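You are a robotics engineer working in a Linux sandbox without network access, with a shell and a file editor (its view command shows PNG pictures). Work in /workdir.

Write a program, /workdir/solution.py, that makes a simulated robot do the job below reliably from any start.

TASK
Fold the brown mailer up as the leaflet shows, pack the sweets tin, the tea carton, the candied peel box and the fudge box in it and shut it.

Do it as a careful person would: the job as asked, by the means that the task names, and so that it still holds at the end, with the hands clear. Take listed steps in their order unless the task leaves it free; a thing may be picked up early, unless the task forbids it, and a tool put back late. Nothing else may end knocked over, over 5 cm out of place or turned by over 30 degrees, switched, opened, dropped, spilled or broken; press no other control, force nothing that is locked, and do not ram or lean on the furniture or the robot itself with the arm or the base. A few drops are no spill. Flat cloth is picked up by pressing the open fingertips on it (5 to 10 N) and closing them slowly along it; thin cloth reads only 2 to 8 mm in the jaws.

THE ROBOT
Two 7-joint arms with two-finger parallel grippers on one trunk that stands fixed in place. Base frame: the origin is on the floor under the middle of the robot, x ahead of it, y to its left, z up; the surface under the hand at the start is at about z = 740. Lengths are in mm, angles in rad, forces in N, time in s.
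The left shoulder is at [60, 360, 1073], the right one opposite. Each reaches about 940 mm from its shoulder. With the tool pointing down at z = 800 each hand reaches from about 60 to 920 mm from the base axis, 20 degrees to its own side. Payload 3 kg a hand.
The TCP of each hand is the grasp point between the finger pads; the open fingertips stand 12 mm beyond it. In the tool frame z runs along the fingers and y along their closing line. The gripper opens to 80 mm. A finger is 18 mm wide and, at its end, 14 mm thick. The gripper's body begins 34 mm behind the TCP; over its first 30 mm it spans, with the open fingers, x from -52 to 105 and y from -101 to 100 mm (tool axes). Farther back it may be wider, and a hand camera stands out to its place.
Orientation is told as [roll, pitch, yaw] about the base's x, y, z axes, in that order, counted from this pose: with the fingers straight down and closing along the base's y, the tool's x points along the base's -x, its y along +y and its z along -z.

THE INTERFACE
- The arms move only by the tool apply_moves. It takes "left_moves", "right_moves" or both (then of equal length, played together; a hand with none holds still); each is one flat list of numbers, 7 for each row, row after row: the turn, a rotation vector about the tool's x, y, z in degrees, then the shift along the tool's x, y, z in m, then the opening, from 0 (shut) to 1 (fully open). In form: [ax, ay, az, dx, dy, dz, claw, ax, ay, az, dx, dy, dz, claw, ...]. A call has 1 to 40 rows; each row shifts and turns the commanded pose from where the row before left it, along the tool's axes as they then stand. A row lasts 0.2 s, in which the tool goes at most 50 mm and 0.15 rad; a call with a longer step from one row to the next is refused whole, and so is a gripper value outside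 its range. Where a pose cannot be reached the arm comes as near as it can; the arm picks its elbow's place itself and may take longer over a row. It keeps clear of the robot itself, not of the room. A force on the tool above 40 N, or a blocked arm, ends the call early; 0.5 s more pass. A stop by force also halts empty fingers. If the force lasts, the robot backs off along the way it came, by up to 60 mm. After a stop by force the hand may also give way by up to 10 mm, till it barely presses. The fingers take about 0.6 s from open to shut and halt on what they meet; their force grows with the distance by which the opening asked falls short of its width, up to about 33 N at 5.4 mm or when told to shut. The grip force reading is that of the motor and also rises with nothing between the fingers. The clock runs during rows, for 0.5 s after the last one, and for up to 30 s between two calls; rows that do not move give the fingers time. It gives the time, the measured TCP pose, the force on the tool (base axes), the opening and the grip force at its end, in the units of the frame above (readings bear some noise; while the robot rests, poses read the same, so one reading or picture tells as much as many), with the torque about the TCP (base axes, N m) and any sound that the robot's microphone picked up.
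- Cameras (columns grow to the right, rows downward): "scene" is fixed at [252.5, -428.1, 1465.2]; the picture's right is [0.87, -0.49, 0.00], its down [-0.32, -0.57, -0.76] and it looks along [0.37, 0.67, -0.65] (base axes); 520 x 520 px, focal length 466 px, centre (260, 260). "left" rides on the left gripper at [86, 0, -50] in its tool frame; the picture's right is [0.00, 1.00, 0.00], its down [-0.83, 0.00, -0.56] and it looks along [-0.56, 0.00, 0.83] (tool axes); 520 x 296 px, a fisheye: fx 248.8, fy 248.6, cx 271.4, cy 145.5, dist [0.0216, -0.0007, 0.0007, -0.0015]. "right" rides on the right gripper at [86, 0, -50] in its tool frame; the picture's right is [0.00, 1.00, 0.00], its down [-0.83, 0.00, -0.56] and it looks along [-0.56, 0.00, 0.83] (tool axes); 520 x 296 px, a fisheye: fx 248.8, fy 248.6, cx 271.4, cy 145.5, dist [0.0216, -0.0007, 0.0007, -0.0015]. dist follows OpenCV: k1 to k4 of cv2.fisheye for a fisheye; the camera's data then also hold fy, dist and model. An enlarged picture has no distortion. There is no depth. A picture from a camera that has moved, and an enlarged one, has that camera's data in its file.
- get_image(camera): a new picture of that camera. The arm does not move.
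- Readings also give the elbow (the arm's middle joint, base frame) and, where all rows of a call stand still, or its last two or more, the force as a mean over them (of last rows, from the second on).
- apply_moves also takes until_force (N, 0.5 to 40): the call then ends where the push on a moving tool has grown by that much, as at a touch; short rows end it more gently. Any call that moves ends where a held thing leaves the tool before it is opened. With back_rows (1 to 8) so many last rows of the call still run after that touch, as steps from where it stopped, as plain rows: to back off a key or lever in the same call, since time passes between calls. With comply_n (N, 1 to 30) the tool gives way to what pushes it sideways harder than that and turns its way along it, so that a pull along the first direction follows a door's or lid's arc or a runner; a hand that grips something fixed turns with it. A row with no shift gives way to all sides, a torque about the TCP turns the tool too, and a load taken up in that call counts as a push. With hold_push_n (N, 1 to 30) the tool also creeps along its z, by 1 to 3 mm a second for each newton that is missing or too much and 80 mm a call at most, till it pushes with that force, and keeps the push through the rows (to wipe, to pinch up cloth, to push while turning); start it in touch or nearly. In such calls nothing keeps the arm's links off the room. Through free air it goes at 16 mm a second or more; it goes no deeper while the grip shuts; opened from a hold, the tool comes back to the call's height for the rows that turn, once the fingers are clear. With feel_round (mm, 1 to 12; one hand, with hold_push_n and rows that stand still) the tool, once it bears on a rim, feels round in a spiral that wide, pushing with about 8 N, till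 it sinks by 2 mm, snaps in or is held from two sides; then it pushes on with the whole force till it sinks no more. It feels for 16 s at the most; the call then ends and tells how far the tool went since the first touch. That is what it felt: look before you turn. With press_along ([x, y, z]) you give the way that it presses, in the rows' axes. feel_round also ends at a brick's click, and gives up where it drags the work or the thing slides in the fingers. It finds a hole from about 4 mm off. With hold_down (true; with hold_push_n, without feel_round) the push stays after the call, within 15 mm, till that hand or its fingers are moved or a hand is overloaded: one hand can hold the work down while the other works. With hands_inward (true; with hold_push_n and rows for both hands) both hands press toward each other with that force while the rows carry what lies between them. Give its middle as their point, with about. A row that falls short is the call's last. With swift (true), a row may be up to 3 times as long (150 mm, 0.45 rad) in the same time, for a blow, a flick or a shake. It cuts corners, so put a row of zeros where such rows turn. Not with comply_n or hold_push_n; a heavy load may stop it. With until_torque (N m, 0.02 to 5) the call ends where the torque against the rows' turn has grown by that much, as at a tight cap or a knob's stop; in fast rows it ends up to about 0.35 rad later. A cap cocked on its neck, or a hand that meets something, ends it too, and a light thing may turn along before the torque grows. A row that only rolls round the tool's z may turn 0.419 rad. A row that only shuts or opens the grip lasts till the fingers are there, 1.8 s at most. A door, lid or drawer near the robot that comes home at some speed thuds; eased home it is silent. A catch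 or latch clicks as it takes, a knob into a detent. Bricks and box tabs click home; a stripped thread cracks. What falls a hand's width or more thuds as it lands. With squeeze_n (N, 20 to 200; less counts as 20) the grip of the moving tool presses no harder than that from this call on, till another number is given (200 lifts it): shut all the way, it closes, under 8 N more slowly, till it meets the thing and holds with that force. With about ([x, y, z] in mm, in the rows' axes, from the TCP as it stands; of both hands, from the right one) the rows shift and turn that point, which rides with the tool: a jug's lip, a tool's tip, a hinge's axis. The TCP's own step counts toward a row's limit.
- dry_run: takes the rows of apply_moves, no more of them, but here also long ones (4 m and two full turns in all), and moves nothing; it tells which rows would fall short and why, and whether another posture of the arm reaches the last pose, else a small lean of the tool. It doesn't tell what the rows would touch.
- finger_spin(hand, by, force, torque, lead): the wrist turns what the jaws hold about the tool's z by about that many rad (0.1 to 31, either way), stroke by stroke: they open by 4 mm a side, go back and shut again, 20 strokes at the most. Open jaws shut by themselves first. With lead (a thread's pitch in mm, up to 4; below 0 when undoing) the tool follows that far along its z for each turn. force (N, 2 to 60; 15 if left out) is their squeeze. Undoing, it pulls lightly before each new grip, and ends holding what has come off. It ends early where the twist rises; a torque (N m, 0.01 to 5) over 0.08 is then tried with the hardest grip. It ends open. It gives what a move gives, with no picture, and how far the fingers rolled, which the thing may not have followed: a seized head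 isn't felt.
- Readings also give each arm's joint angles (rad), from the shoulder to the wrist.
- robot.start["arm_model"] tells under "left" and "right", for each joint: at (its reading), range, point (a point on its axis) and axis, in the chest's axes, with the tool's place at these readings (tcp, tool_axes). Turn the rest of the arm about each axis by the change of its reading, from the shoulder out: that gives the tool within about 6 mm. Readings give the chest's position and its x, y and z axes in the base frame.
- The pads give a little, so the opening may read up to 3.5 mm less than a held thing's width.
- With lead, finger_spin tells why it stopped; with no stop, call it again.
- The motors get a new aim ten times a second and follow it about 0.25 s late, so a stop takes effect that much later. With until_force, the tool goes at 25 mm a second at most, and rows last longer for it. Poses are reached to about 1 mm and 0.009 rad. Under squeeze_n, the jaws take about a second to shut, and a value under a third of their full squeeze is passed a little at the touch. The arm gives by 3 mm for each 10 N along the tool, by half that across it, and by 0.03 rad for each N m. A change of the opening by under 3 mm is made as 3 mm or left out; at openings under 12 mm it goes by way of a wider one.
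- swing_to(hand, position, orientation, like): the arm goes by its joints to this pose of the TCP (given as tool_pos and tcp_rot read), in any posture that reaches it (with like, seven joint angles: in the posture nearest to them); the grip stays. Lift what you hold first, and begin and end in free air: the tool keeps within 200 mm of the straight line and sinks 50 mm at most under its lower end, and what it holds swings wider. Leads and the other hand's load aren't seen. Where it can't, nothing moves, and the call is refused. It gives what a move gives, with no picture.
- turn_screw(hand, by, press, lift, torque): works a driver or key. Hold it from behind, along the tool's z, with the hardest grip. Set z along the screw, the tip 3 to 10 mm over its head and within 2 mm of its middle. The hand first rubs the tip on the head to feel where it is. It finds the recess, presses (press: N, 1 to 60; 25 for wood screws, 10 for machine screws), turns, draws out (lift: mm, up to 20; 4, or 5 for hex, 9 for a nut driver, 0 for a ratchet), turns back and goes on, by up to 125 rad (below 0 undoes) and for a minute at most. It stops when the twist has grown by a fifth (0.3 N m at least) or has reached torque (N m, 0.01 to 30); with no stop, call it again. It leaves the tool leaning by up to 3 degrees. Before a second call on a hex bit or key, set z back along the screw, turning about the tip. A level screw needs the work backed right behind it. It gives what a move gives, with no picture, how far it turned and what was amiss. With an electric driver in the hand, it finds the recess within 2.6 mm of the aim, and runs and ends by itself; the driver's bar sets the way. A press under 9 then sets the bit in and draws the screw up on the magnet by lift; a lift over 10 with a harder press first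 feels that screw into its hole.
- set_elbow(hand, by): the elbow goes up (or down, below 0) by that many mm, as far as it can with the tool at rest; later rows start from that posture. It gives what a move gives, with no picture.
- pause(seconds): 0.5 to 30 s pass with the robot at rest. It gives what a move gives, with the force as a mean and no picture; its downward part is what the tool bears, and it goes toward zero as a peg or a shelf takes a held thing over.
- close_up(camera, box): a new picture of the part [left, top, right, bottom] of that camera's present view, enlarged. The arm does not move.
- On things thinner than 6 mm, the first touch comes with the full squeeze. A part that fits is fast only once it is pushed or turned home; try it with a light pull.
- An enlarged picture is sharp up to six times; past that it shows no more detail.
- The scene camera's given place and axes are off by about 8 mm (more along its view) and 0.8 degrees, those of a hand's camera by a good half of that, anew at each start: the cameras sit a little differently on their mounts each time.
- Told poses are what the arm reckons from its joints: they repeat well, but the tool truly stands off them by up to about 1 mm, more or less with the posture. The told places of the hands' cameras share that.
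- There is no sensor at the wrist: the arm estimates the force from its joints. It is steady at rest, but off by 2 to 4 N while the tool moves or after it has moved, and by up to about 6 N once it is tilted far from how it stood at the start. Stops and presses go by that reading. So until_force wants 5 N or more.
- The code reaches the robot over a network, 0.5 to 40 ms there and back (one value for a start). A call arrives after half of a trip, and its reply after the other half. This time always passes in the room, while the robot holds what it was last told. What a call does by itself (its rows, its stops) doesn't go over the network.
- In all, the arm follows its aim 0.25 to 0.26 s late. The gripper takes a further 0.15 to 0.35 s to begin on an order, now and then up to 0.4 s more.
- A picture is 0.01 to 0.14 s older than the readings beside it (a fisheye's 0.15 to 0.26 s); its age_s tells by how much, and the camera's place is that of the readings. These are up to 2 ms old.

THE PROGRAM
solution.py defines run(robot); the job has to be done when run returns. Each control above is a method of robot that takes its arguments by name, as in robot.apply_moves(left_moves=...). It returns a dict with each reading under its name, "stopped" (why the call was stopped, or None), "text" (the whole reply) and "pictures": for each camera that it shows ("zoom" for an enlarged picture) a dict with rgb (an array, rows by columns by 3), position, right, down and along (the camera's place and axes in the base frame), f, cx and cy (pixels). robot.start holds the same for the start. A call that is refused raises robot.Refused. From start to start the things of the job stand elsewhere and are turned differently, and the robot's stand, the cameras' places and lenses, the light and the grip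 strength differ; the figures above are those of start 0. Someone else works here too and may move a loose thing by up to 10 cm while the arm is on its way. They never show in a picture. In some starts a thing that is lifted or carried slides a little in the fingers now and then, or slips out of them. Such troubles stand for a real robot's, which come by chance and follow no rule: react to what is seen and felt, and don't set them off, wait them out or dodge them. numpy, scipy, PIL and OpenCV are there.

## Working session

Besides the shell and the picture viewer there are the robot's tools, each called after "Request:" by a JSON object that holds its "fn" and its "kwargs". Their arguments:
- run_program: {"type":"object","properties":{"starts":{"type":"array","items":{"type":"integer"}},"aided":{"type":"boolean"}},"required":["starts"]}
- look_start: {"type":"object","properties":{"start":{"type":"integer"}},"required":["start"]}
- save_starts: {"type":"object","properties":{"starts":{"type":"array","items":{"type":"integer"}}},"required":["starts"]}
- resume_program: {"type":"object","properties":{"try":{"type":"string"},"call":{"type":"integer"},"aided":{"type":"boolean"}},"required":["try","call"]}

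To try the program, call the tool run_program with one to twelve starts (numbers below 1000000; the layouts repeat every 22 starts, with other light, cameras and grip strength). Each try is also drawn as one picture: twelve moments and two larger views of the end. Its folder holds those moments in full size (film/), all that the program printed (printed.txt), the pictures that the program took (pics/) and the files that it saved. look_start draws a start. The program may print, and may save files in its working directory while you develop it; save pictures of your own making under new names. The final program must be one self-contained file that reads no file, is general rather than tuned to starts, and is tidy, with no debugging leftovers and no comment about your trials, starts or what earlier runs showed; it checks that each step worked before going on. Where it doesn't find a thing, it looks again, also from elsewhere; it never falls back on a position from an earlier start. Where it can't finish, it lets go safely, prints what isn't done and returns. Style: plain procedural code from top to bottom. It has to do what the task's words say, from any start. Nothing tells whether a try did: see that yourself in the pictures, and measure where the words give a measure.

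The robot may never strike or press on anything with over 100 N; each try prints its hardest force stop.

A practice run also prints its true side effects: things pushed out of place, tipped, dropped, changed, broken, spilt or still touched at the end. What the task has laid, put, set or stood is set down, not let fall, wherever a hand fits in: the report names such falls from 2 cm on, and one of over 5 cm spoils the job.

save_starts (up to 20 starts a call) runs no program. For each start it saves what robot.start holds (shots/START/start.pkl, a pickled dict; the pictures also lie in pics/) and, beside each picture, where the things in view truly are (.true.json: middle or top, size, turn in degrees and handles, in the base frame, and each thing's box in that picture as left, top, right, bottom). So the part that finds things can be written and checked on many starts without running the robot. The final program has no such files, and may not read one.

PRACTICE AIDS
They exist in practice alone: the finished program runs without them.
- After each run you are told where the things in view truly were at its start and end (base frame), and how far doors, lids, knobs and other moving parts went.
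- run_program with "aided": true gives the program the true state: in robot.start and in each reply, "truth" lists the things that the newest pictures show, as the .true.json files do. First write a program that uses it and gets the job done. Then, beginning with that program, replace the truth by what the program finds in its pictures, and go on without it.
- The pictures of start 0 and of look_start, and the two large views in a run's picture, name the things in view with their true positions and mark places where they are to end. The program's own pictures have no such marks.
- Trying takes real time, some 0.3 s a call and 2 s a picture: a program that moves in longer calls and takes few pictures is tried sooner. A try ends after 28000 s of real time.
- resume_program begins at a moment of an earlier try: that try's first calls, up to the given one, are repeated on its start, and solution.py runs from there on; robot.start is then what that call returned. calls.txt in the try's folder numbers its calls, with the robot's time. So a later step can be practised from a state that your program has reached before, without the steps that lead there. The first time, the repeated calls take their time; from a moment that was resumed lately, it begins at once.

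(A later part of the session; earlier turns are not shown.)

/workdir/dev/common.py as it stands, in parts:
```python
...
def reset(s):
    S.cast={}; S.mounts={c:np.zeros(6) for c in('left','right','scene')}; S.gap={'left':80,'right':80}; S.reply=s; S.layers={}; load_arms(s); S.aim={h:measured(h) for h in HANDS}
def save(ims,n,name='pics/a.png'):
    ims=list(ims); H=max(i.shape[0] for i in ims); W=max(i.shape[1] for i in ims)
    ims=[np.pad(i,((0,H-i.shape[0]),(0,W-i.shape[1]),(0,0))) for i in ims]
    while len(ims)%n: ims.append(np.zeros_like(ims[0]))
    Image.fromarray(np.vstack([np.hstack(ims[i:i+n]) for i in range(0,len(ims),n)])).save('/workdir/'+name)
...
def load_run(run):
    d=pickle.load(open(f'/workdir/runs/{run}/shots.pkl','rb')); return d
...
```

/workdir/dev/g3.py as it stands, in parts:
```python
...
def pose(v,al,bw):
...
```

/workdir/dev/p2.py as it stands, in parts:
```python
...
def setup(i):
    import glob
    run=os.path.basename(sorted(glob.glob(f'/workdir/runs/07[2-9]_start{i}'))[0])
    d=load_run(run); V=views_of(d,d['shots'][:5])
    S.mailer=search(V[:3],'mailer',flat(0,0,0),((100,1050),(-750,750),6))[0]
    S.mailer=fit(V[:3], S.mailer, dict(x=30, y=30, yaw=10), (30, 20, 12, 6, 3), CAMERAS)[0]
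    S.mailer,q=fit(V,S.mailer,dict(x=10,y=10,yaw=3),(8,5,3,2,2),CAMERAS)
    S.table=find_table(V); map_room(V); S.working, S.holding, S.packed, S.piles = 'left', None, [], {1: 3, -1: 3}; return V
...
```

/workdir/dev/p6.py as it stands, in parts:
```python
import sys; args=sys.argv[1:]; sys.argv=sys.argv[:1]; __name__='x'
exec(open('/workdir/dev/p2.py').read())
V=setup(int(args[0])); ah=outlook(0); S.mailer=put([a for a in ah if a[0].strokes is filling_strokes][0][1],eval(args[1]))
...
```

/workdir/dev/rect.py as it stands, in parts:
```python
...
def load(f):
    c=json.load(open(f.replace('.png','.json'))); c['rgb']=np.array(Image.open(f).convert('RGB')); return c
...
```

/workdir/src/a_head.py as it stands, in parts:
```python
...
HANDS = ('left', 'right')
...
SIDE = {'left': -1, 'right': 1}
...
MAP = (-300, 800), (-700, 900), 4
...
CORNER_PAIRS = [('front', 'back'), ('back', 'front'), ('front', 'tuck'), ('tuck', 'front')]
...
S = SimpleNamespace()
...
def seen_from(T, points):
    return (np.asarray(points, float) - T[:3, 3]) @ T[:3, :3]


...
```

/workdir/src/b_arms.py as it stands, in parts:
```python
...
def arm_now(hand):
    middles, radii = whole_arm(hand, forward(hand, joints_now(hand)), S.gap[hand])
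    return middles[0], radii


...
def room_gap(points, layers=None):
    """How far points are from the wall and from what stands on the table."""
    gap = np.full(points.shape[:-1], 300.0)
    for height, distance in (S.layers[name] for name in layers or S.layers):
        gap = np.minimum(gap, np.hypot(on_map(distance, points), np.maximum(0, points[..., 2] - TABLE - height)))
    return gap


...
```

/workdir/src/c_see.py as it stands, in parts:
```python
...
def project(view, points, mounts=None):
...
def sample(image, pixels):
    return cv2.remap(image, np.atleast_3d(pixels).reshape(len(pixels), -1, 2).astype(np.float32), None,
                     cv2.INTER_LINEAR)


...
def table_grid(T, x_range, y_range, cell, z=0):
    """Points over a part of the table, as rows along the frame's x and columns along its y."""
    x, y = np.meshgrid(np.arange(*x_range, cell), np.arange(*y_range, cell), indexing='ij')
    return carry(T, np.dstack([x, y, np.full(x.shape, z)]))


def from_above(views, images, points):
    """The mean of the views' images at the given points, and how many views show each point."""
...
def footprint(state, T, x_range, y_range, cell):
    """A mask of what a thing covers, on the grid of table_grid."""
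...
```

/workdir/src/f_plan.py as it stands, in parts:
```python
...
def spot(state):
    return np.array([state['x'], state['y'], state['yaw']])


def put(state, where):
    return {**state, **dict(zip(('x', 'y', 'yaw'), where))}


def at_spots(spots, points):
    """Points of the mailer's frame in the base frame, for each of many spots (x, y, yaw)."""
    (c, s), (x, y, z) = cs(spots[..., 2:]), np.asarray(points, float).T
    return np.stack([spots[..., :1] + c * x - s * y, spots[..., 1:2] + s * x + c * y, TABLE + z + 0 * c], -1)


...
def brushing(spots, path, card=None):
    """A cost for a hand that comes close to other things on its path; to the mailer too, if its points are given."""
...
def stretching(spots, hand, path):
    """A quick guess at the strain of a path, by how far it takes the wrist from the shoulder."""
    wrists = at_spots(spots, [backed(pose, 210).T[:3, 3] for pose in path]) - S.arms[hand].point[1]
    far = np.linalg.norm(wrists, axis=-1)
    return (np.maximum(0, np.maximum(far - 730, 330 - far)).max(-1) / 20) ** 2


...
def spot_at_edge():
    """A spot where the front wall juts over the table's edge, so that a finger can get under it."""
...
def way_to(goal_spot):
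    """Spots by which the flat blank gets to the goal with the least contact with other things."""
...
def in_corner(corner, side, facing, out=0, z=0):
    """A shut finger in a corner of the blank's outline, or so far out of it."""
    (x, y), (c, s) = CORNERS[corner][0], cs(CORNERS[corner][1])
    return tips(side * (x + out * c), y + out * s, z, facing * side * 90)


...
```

View /workdir/pics/a.png

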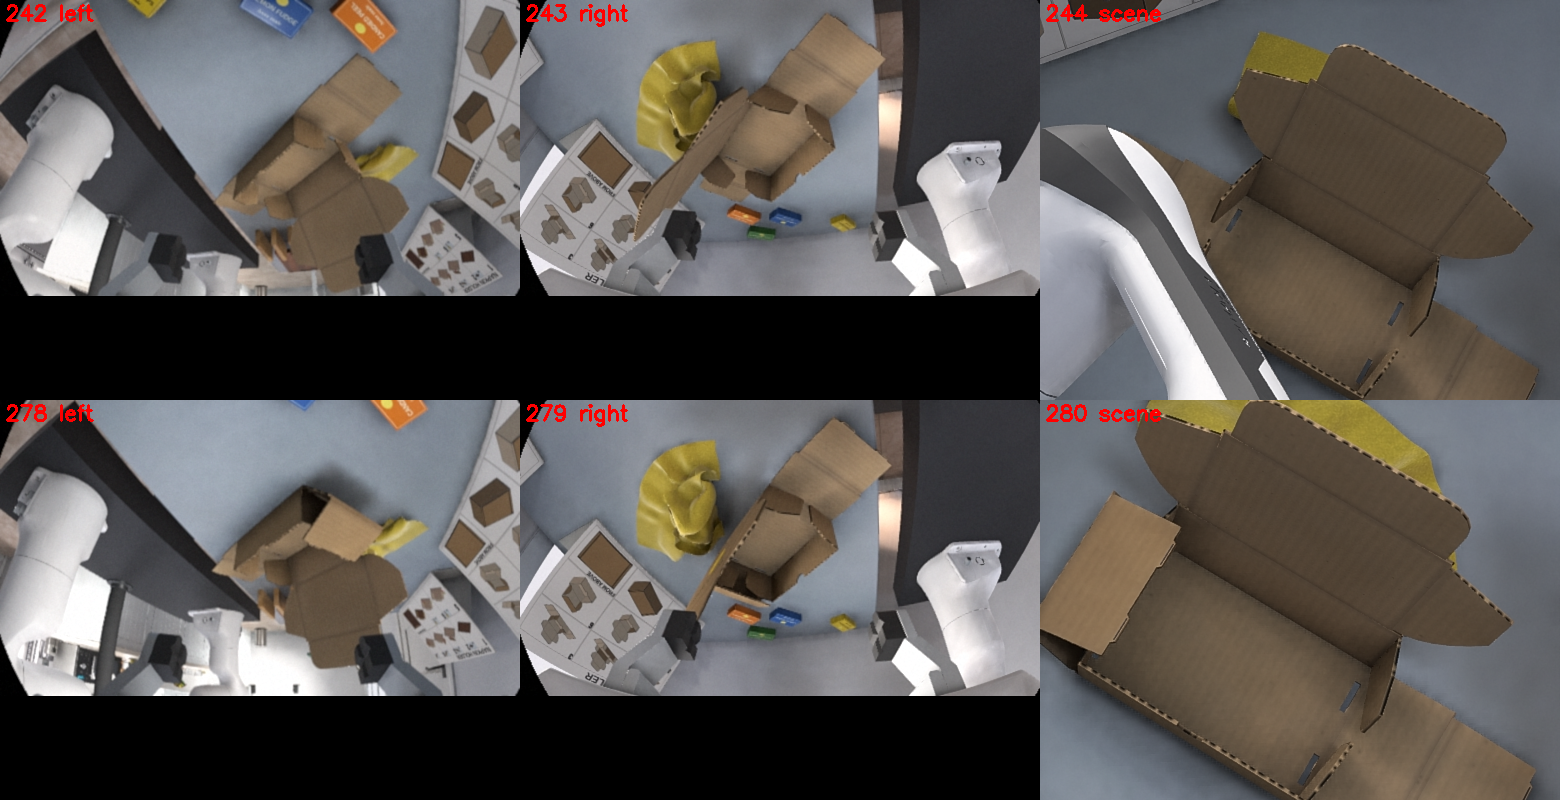

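```bash
cd /workdir; cat dev/p2.py; python3 - <<'E'
import pickle,numpy as np,cv2
ims=[]
for i in (0,4,8,9,10,11,14,19,5,6,15,18):
    st=pickle.load(open(f'shots/{i}/start.pkl','rb'))
    im=cv2.resize(st['pictures']['scene']['rgb'],(390,390)).copy()
    cv2.putText(im,str(i),(5,25),0,0.9,(255,0,0),2); ims.append(im)
cv2.imwrite('pics/a.png',np.vstack([np.hstack(ims[i:i+4]) for i in range(0,len(ims),4)])[...,::-1])
E
```

```text
exec(open('/workdir/dev/common.py').read())
def setup(i):
    import glob
    run=os.path.basename(sorted(glob.glob(f'/workdir/runs/07[2-9]_start{i}'))[0])
    d=load_run(run); V=views_of(d,d['shots'][:5])
    S.mailer=search(V[:3],'mailer',flat(0,0,0),((100,1050),(-750,750),6))[0]
    S.mailer=fit(V[:3], S.mailer, dict(x=30, y=30, yaw=10), (30, 20, 12, 6, 3), CAMERAS)[0]
    S.mailer,q=fit(V,S.mailer,dict(x=10,y=10,yaw=3),(8,5,3,2,2),CAMERAS)
    S.table=find_table(V); map_room(V); S.working, S.holding, S.packed, S.piles = 'left', None, [], {1: 3, -1: 3}; return V
def picture(states):
    im=np.full((*S.free.shape,3),200,np.uint8); im[:75]=120
    for k,c in (('wall',(255,0,0)),('tall',(255,0,255)),('low',(0,0,255)),('goods',(0,160,0))): im[S.layers[k][1]==0]=c
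    for st,c in zip(states,[(120,80,30),(255,255,0),(0,255,255),(255,255,255),(0,0,0),(255,128,0),(128,0,255),(0,100,100)]):
        m=footprint(st,S.table,*MAP); im[(m>0)&(cv2.erode(m,np.ones((3,3)))==0)]=c
    return im[40:230,100:]
if __name__=='__main__':
  ims=[]
  for i in map(int,sys.argv[1:]):
    setup(i); sts=[S.mailer]; t0=time.time()
    p,c=spot_at_edge(); print(i,spot(S.mailer),'edge',p,round(c,1),round(time.time()-t0)); S.mailer=put(S.mailer,p); sts.append(S.mailer)
    for k,step in enumerate(STEPS):
        ah=outlook(k); cost=sum(easiest_way(s,st)[0]+(in_the_way(spot(st),outline(st),8) if k else 0) for s,st,b in ah if b)
        if 0<k and cost>2.5:
            t0=time.time(); p,c=spot_for(k); S.mailer=put(S.mailer,p); sts.append(S.mailer)
            print(f'   {step.name}: {cost:.1f} -> slide',p,f'{c:.1f} ({time.time()-t0:.0f}s)',f'{easiest_way(step,S.mailer)[0]:.1f}')
        elif cost>1: print(f'   {step.name}: {cost:.1f}')
        if not step.creases:
            t0=time.time()
            left=list(GOODS)
            for _ in range(9):
                if not left: break
                pl={n:without(n,carrying) for n in left}; n=min(left,key=lambda n:pl[n][0]); c=pl[n]
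                fs={m:without(m,drawing) for m in left} if c[0]>4 else {n:(np.inf,)}
                m=min(fs,key=lambda m:fs[m][0]); f=fs[m]
                if f[0]+1<c[0]: print('      fetch',m,spot(S.goods[m]),round(f[0],1),f[1:4],spot(f[4]),round(time.time()-t0)); S.goods[m]=f[4]
                else: print('      ',n,spot(S.goods[n]),round(c[0],1),c[1:3]); left.remove(n); del S.goods[n]
        S.mailer=after(step,S.mailer)
    ims.append(cv2.resize(picture(sts),None,fx=1.5,fy=1.5,interpolation=cv2.INTER_NEAREST))
  save(ims,3)
```

View /workdir/pics/a.png

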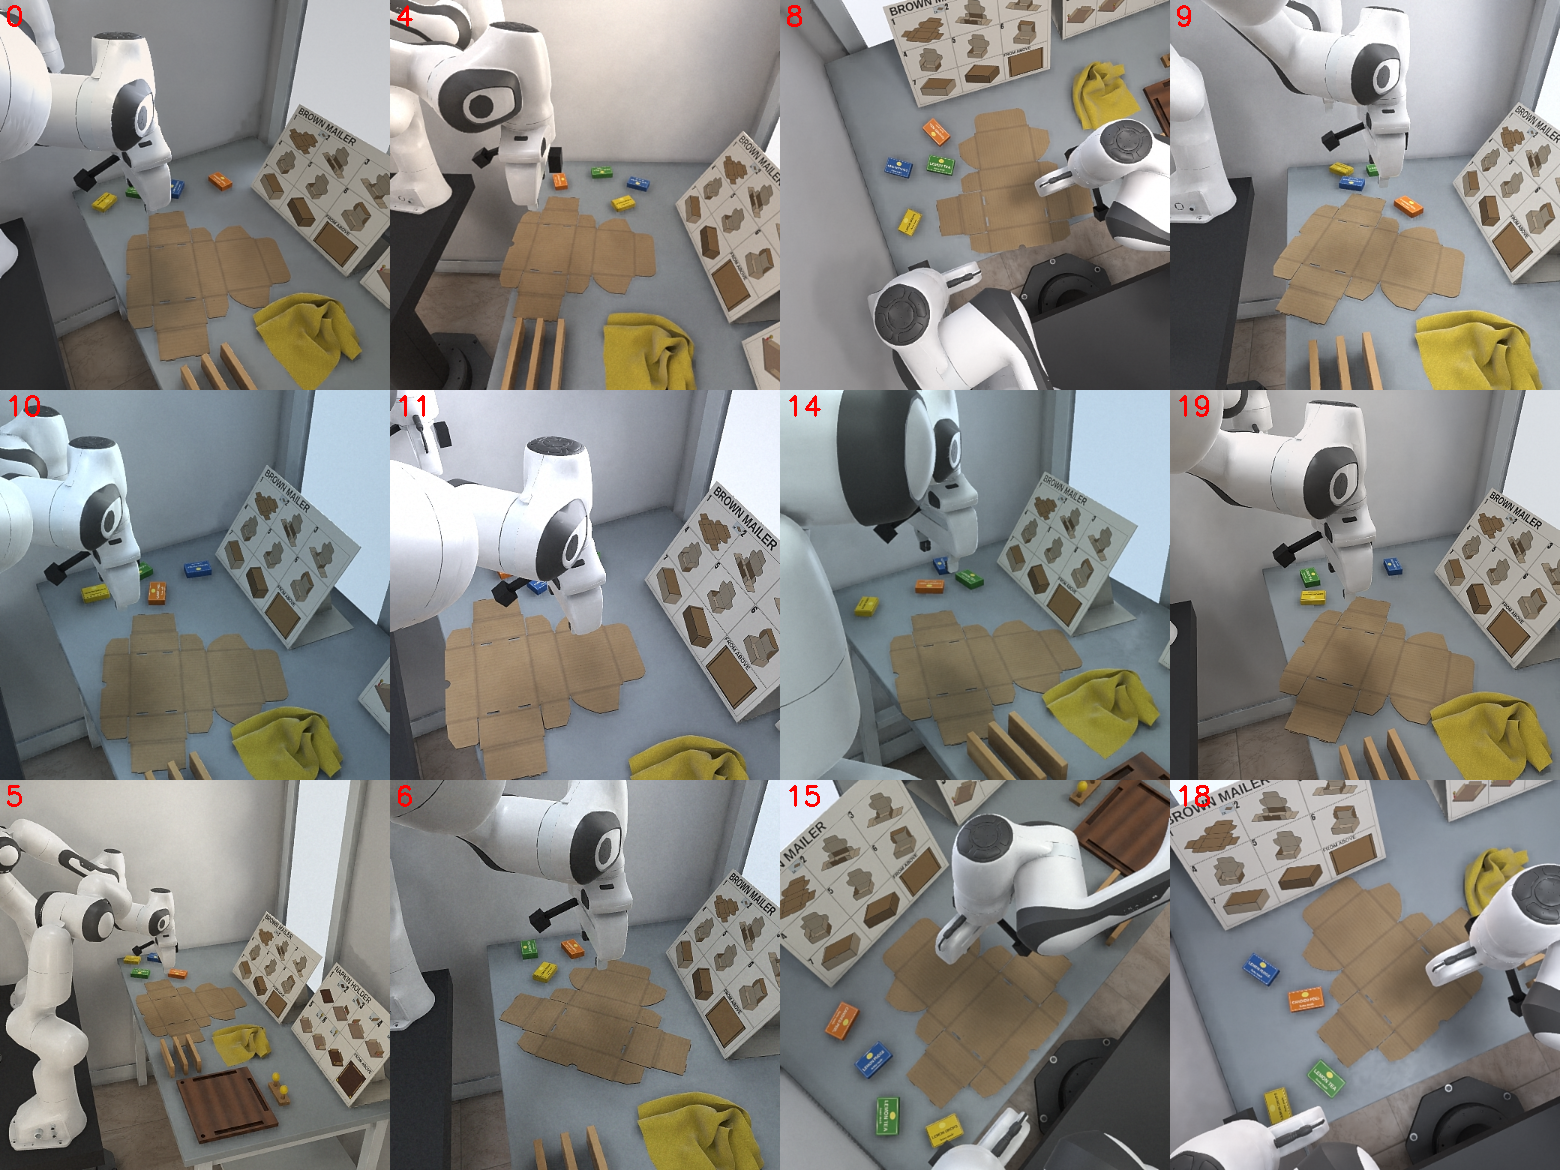

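```bash
cd /workdir; cat dev/common.py; cat dev/res.py | head -50; cat > dev/p5.py <<'E'
import sys; args=sys.argv[1:]; sys.argv=sys.argv[:1]; __name__='x'
exec(open('/workdir/dev/p2.py').read())
ims=[]
for i in (13,16):
    V=setup(i)
    pts=table_grid(S.table,*MAP)
    y,_=from_above(V,[v.hue[...,1]<-0.8 for v in V],pts)
    fp=footprint(S.mailer,S.table,*MAP)>0
    im=np.dstack([y*255,y*255,fp*255]).astype(np.uint8); im[y>0.9,0]=0
    ims.append(cv2.resize(im[60:230,80:330],None,fx=3,fy=3,interpolation=cv2.INTER_NEAREST))
    print(i,((y>0.9)&fp).sum(),((y>0.6)&fp).sum(),spot(S.mailer))
    if i==16:
        tgt,c=spot_at_edge(); print('target',tgt,c)
        for now in (spot(S.mailer),(571,-304,-151)):
            S.mailer=put(S.mailer,now); spots=np.vstack([spot(S.mailer),way_to(tgt)]); print(spots[[0,len(spots)//3,2*len(spots)//3,-1]].round())
            out=[]
            for corners, side, facings in product(CORNER_PAIRS, (1, -1), ((1, 1), (1, -1), (-1, 1),(-1,-1))):
                fingers = {hand: (corner, side * SIDE[hand], facing) for hand, corner, facing in zip(HANDS, corners, facings)}
                poses = {hand: in_corner(*finger) for hand, finger in fingers.items()}
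                left, right = points = [at_spots(spots, [pose.T[:3, 3]])[:, 0] for pose in poses.values()]
                parts=[brushing(spots,[p]) for p in poses.values()]+[stretching(spots,h,[p]) for h,p in poses.items()]+[(np.maximum(0, 140 - left[:, 1] + right[:, 1]) / 40) ** 2,(np.maximum(0, -6 - seen_from(S.table, points)[..., 0].min(0)) / 5) ** 2]
                parts=np.array(parts); out.append((parts.sum(0).max(),corners,side,facings,parts[:,0].round(),parts.max(1).round()))
            for o in sorted(out,key=lambda o:o[0])[:6]: print(o)
save(ims,2)
E
python3 dev/p5.py
```

```text
import sys,pickle,json,glob,time,os; sys.path.insert(0,'/workdir/dev')
for f in sorted(glob.glob('/workdir/src/[a-y]_*.py')): exec(compile(open(f).read(),f,'exec'))
from PIL import Image
np.set_printoptions(precision=1,suppress=True,linewidth=200)
def things(i):
    return {t['name']:t for f in glob.glob(f'/workdir/shots/{i}/pics/*.true.json') for t in json.load(open(f))['things']}
def draw(v,state,k=2,im=None):
    if im is None: im=cv2.resize(v.picture['rgb'],None,fx=k,fy=k,interpolation=cv2.INTER_CUBIC); im[cv2.resize(v.usable,None,fx=k,fy=k)<0.5]//=2
    e=rim(v,state)
    for p,f in zip(e.pixels,e.free):
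        cv2.circle(im,tuple(np.round((p+0.5)*k-0.5).astype(int).tolist()),1,(255,0,0) if f else (0,0,255),-1)
    return im
def reset(s):
    S.cast={}; S.mounts={c:np.zeros(6) for c in('left','right','scene')}; S.gap={'left':80,'right':80}; S.reply=s; S.layers={}; load_arms(s); S.aim={h:measured(h) for h in HANDS}
def save(ims,n,name='pics/a.png'):
    ims=list(ims); H=max(i.shape[0] for i in ims); W=max(i.shape[1] for i in ims)
    ims=[np.pad(i,((0,H-i.shape[0]),(0,W-i.shape[1]),(0,0))) for i in ims]
    while len(ims)%n: ims.append(np.zeros_like(ims[0]))
    Image.fromarray(np.vstack([np.hstack(ims[i:i+n]) for i in range(0,len(ims),n)])).save('/workdir/'+name)
def ortho(v,T,xr,yr,cell,z=0):
    p=project(v,table_grid(T,xr,yr,cell,z)); return (cv2.remap(v.picture['rgb'],p.astype('f4'),None,cv2.INTER_LINEAR)*(0.4+0.6*(sample(v.usable,p)>0.9)[...,None])).astype('u1')
def load_run(run):
    d=pickle.load(open(f'/workdir/runs/{run}/shots.pkl','rb')); return d
def views_of(d,shots=None,start=True):
    reset(d['start']); V=[make_view(c,p) for c,p in d['start']['pictures'].items()]; S.scene=[v for v in V if v.camera=='scene'][0]
    if not start: V=[]
    for s in (d['shots'] if shots is None else shots):
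        S.reply=s['reply']; S.gap=s['gap']; V.append(make_view(s['camera'],s['picture']))
    return V
def true_state(T,name='brown mailer'):
    t=T[name]; return dict(name=name.replace('brown ',''),x=t['centre'][0],y=t['centre'][1],yaw=t['yaw'])

def restore(robot, run, call):
    number, state = pickle.loads(pickle.load(open(f'/workdir/runs/{run}/shots.pkl', 'rb'))['states'][call])
    begin0 = dict(working='left', holding=None, packed=[], piles={1: 3, -1: 3}, clicks=0, mishaps=[], objected=False)
    vars(S).update(begin0); vars(S).update(state); S.robot = robot; robot.n = call; wait(0.5)
    return number
def ab(name): return ''.join(w[0] for w in name.split())
def st(tag='', cams=CAMERAS, only=None):
    S.robot.fresh = {}
    for c in cams: S.robot.get_image(camera=c)
    T = S.robot.fresh; s = f"[{tag} {S.robot.n}]"
    for h in HANDS:
        M = within(measured(h)); p = M[:3, 3] + 12 * M[:3, 2]
        if p[2] < 235: s += f" {h[0]}{p.round().astype(int)} F{np.round(place()[:3,:3].T @ S.reply[h+'_force']).astype(int)} o{S.reply[h+'_opening']:.1f} |"
    for k, v in T.items():
        c = k[13:].replace('lid wing', 'wing').replace('tuck flap', 'tuck')
        if 'now' in v and c in PANELS and abs(v['now']) > 1.5 and (not only or any(o in c for o in only)): s += f" {ab(c)}={v['now']:.0f}"
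    if 'brown mailer' in T:
        t = T['brown mailer']; d = seen_from(place(), t['centre']); s += f" M({d[0]:.1f},{d[1]:.1f},{wrap(t['yaw'] - S.mailer['yaw']):.1f})" + (f" tilt {t['tilt']}" if t['tilt'] else '')
    print(' '.join(s.split()), S.reply.get('heard') or '')
def play_each(strokes, show=None, **k):
    ways = legs(strokes)
    for i, stroke in enumerate(strokes):
        try:
            if not stroke.step: stage(*ways[i], True)
            elif stroke.till_click and S.clicks > 1: continue
            else: perform(stroke)
        except Trouble as t:
            st(f'{i} trouble', **k); raise
        if show is None or i in show: st(i, **k)
def from_truth():
    S.robot.fresh = {}
    for c in CAMERAS: S.robot.get_image(camera=c)
    T = S.robot.fresh; t = T['brown mailer']
    S.mailer = dict(S.mailer, x=t['centre'][0], y=t['centre'][1], yaw=t['yaw'])
    for k, v in T.items():
        c = k[13:].replace('lid wing', 'wing').replace('tuck flap', 'tuck')
        if 'now' in v and c in PANELS: S.mailer[c] = v['now']
    S.aim = {h: measured(h) for h in HANDS}; S.gap = {h: S.reply[h + '_opening'] for h in HANDS}
13 0 64 [ 441.9  171.1 -153.1]
16 5 75 [ 590.  -347.9 -165. ]
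target [ 523.5 -267.7 -134.5] 1.2259348086038875
[[ 590. -348. -165.]
 [ 569. -314. -154.]
 [ 548. -282. -142.]
 [ 523. -268. -134.]]
(np.float64(41.321896464908725), ('front', 'tuck'), -1, (1, 1), array([ 0., 26.,  5.,  0.,  0.,  0.]), array([ 0., 38.,  5.,  0.,  4.,  0.]))
(np.float64(41.321896464908725), ('front', 'tuck'), -1, (1, -1), array([ 0., 36.,  5.,  0.,  0.,  0.]), array([ 0., 38.,  5.,  0.,  4.,  0.]))
(np.float64(41.321896464908725), ('front', 'tuck'), -1, (-1, 1), array([ 0., 26.,  5.,  0.,  0.,  0.]), array([ 0., 38.,  5.,  0.,  4.,  0.]))
(np.float64(41.321896464908725), ('front', 'tuck'), -1, (-1, -1), array([ 0., 36.,  5.,  0.,  0.,  0.]), array([ 0., 38.,  5.,  0.,  4.,  0.]))
(np.float64(41.7460100536968), ('front', 'back'), -1, (1, 1), array([0., 0., 5., 0., 3., 0.]), array([ 0.,  0.,  5.,  0., 40.,  0.]))
(np.float64(41.7460100536968), ('front', 'back'), -1, (1, -1), array([0., 0., 5., 0., 3., 0.]), array([ 0.,  0.,  5.,  0., 40.,  0.]))
[[ 571. -304. -151.]
 [ 555. -291. -146.]
 [ 539. -279. -140.]
 [ 523. -268. -134.]]
(np.float64(16.156940619689138), ('front', 'tuck'), 1, (1, -1), array([ 0.,  0., 16.,  0.,  0.,  0.]), array([ 0.,  0., 16.,  0.,  0.,  0.]))
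(np.float64(16.156940619689138), ('front', 'tuck'), 1, (-1, -1), array([ 0.,  0., 16.,  0.,  0.,  0.]), array([ 0.,  0., 16.,  0.,  0.,  0.]))
(np.float64(16.922565619689138), ('front', 'tuck'), 1, (1, 1), array([ 0.,  1., 16.,  0.,  0.,  0.]), array([ 0.,  1., 16.,  0.,  0.,  0.]))
(np.float64(16.922565619689138), ('front', 'tuck'), 1, (-1, 1), array([ 0.,  1., 16.,  0.,  0.,  0.]), array([ 0.,  1., 16.,  0.,  0.,  0.]))
(np.float64(18.406940619689138), ('front', 'back'), 1, (1, 1), array([ 0.,  2., 16.,  0.,  0.,  0.]), array([ 0.,  2., 16.,  0.,  0.,  0.]))
(np.float64(18.406940619689138), ('front', 'back'), 1, (1, -1), array([ 0.,  2., 16.,  0.,  0.,  0.]), array([ 0.,  2., 16.,  0.,  0.,  0.]))
```

View /workdir/pics/a.png

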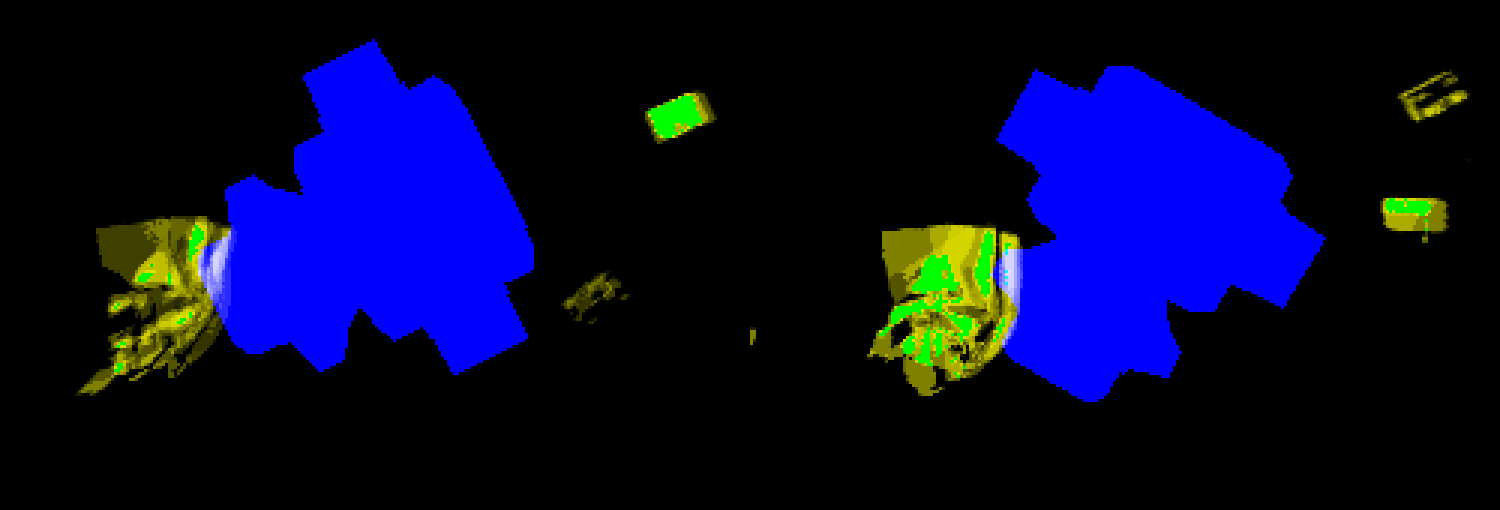

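```bash
cd /workdir; cat > dev/p6.py <<'E'
import sys; args=sys.argv[1:]; sys.argv=sys.argv[:1]; __name__='x'
exec(open('/workdir/dev/p2.py').read())
from numpy import array
def calls(run):
    for l in open(f'/workdir/runs/{run}/log.txt'):
        n,name,r=l.split(' ',2)
        if name not in('get_image','close_up'): yield int(n),name,eval(r,{'array':array,'np':np})
def apart():
    (a,ra),(b,rb)=arm_now('left'),arm_now('right'); d=np.linalg.norm(a[:,None]-b,axis=2)-ra[:,None]-rb
    return round(d.min()),np.unravel_index(d.argmin(),d.shape)
for run,ns in (('088_start13',(136,137,369,370,371)),('088_start12',(418,419,422,424,425,426,429,487,490)),('088_start16',(20,21,22,23,24,25,26,40,41,42,43,44,45))):
    d=load_run(run); reset(d['start']); st=pickle.loads(d['states'][max(d['states'])])[1]; S.layers=st['layers']; S.table=st['table']
    for n,name,r in calls(run):
        if n in ns:
            S.reply=r; S.gap={h:r[h+'_opening'] for h in HANDS}
            out=[]
            for h in HANDS:
                m,ra=arm_now(h); g=room_gap(m,('wall','tall'))-ra; out.append((h[0],np.round(r[h+'_elbow']).astype(int).tolist(),int(g.min()),int(g.argmin())))
            print(run[-2:],n,name[:5],apart()[0],[int(k) for k in apart()[1]],out,np.round(r['left_joint angles'],2).tolist() if run.endswith('13') else '')
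E
python3 dev/p6.py; python3 - <<'E'
import sys; sys.argv=sys.argv[:1]; __name__='x'
exec(open('/workdir/dev/p2.py').read())
for i in (13,16,3):
    V=setup(i); pts=table_grid(S.table,*MAP)
    for v in V[3:]:
        p=project(v,pts); h=sample(v.hue,p); ok=sample(v.usable,p)>0.9
        for nm,sl in (('cloth',np.s_[143:160,118:135]),('holder',np.s_[88:118,100:135])):
            x=h[sl][ok[sl]]; x=x[x[:,1]<-0.25]
            if len(x)>20: print(i,v.camera,nm,len(x),np.round(np.percentile(x,[10,50,90],axis=0).T*100).astype(int).tolist(),end=' ')
        print()
E
```

```text
13 136 apply 139 [5, 30] [('l', [9, 168, 1332], 217, 22), ('r', [16, -354, 1397], 230, 0)] [2.17, 0.78, -2.22, 2.31, 0.58, 1.55, -0.19]
13 137 swing 233 [9, 27] [('l', [33, 468, 1380], 20, 1), ('r', [16, -354, 1397], 230, 0)] [0.76, -0.48, -0.8, 2.33, 0.42, 1.69, -1.3]
13 369 apply 264 [13, 11] [('l', [230, 475, 1327], 16, 1), ('r', [252, -433, 1327], 108, 0)] [-0.94, 0.51, 0.99, 2.13, -0.31, 0.94, -0.64]
13 370 apply 261 [7, 25] [('l', [249, 483, 1310], 8, 1), ('r', [252, -435, 1326], 107, 0)] [-0.87, 0.58, 0.91, 2.14, -0.38, 0.87, -0.61]
13 371 apply 262 [7, 25] [('l', [248, 483, 1310], 8, 1), ('r', [252, -435, 1326], 107, 0)] [-0.87, 0.58, 0.91, 2.14, -0.37, 0.87, -0.61]
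12 418 apply 46 [11, 6] [('l', [151, 294, 1380], 172, 1), ('r', [386, -376, 1087], 25, 22)] 
12 419 apply 18 [11, 7] [('l', [151, 294, 1380], 172, 1), ('r', [384, -394, 1100], 44, 21)] 
12 422 apply 60 [11, 7] [('l', [96, 308, 1393], 185, 22), ('r', [384, -394, 1100], 45, 22)] 
12 424 apply 17 [11, 7] [('l', [151, 294, 1380], 172, 1), ('r', [384, -394, 1100], 45, 22)] 
12 425 apply 58 [11, 7] [('l', [96, 308, 1393], 185, 22), ('r', [384, -394, 1100], 45, 22)] 
12 426 apply 26 [11, 7] [('l', [96, 308, 1393], 185, 22), ('r', [379, -402, 1131], 49, 22)] 
12 429 apply 15 [11, 7] [('l', [102, 306, 1392], 196, 1), ('r', [379, -402, 1131], 48, 21)] 
12 487 apply 7 [11, 30] [('l', [103, 307, 1392], 196, 1), ('r', [352, -349, 1219], 124, 25)] 
12 490 apply 8 [11, 30] [('l', [103, 307, 1392], 196, 1), ('r', [352, -347, 1218], 132, 25)] 
16 20 apply 57 [30, 4] [('l', [276, 119, 1116], 230, 0), ('r', [361, -419, 1184], 59, 22)] 
16 21 apply 43 [30, 5] [('l', [271, 112, 1103], 230, 0), ('r', [357, -418, 1195], 70, 22)] 
16 22 apply 39 [30, 4] [('l', [270, 113, 1114], 230, 0), ('r', [357, -405, 1200], 113, 22)] 
16 23 apply 44 [30, 4] [('l', [271, 117, 1127], 230, 0), ('r', [357, -406, 1202], 110, 22)] 
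16 24 apply 27 [30, 4] [('l', [273, 129, 1161], 230, 0), ('r', [339, -402, 1238], 110, 22)] 
16 25 apply 59 [30, 4] [('l', [273, 128, 1160], 230, 0), ('r', [315, -401, 1273], 110, 22)] 
16 26 swing 81 [30, 7] [('l', [273, 128, 1160], 230, 0), ('r', [75, -375, 1399], 205, 14)] 
16 40 apply 43 [30, 5] [('l', [261, 108, 1125], 230, 0), ('r', [356, -419, 1198], 112, 22)] 
16 41 apply 39 [30, 4] [('l', [258, 106, 1128], 230, 0), ('r', [358, -406, 1197], 141, 22)] 
16 42 apply 40 [30, 4] [('l', [258, 110, 1142], 230, 0), ('r', [358, -406, 1199], 137, 22)] 
16 43 apply 26 [30, 4] [('l', [255, 120, 1178], 230, 0), ('r', [341, -408, 1232], 137, 22)] 
16 44 apply 57 [30, 4] [('l', [255, 120, 1178], 230, 0), ('r', [317, -407, 1269], 137, 22)] 
16 45 swing 69 [30, 7] [('l', [255, 120, 1178], 230, 0), ('r', [70, -364, 1399], 211, 14)] 
13 left cloth 289 [[10, 12, 14], [-92, -73, -59]] 13 left holder 470 [[20, 23, 25], [-36, -33, -27]] 
13 right cloth 242 [[11, 13, 15], [-92, -89, -83]] 13 right holder 297 [[20, 22, 26], [-34, -31, -29]] 

13 right holder 93 [[21, 24, 28], [-42, -33, -29]] 

16 left cloth 195 [[6, 9, 10], [-75, -64, -43]] 16 left holder 613 [[18, 21, 34], [-38, -33, -26]] 
16 right cloth 182 [[9, 11, 12], [-95, -91, -70]] 16 right holder 228 [[17, 21, 34], [-36, -32, -26]] 

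16 right holder 157 [[19, 23, 27], [-38, -35, -30]] 

3 left holder 354 [[20, 23, 35], [-37, -32, -26]] 
3 right holder 180 [[22, 35, 42], [-37, -27, -25]] 
```

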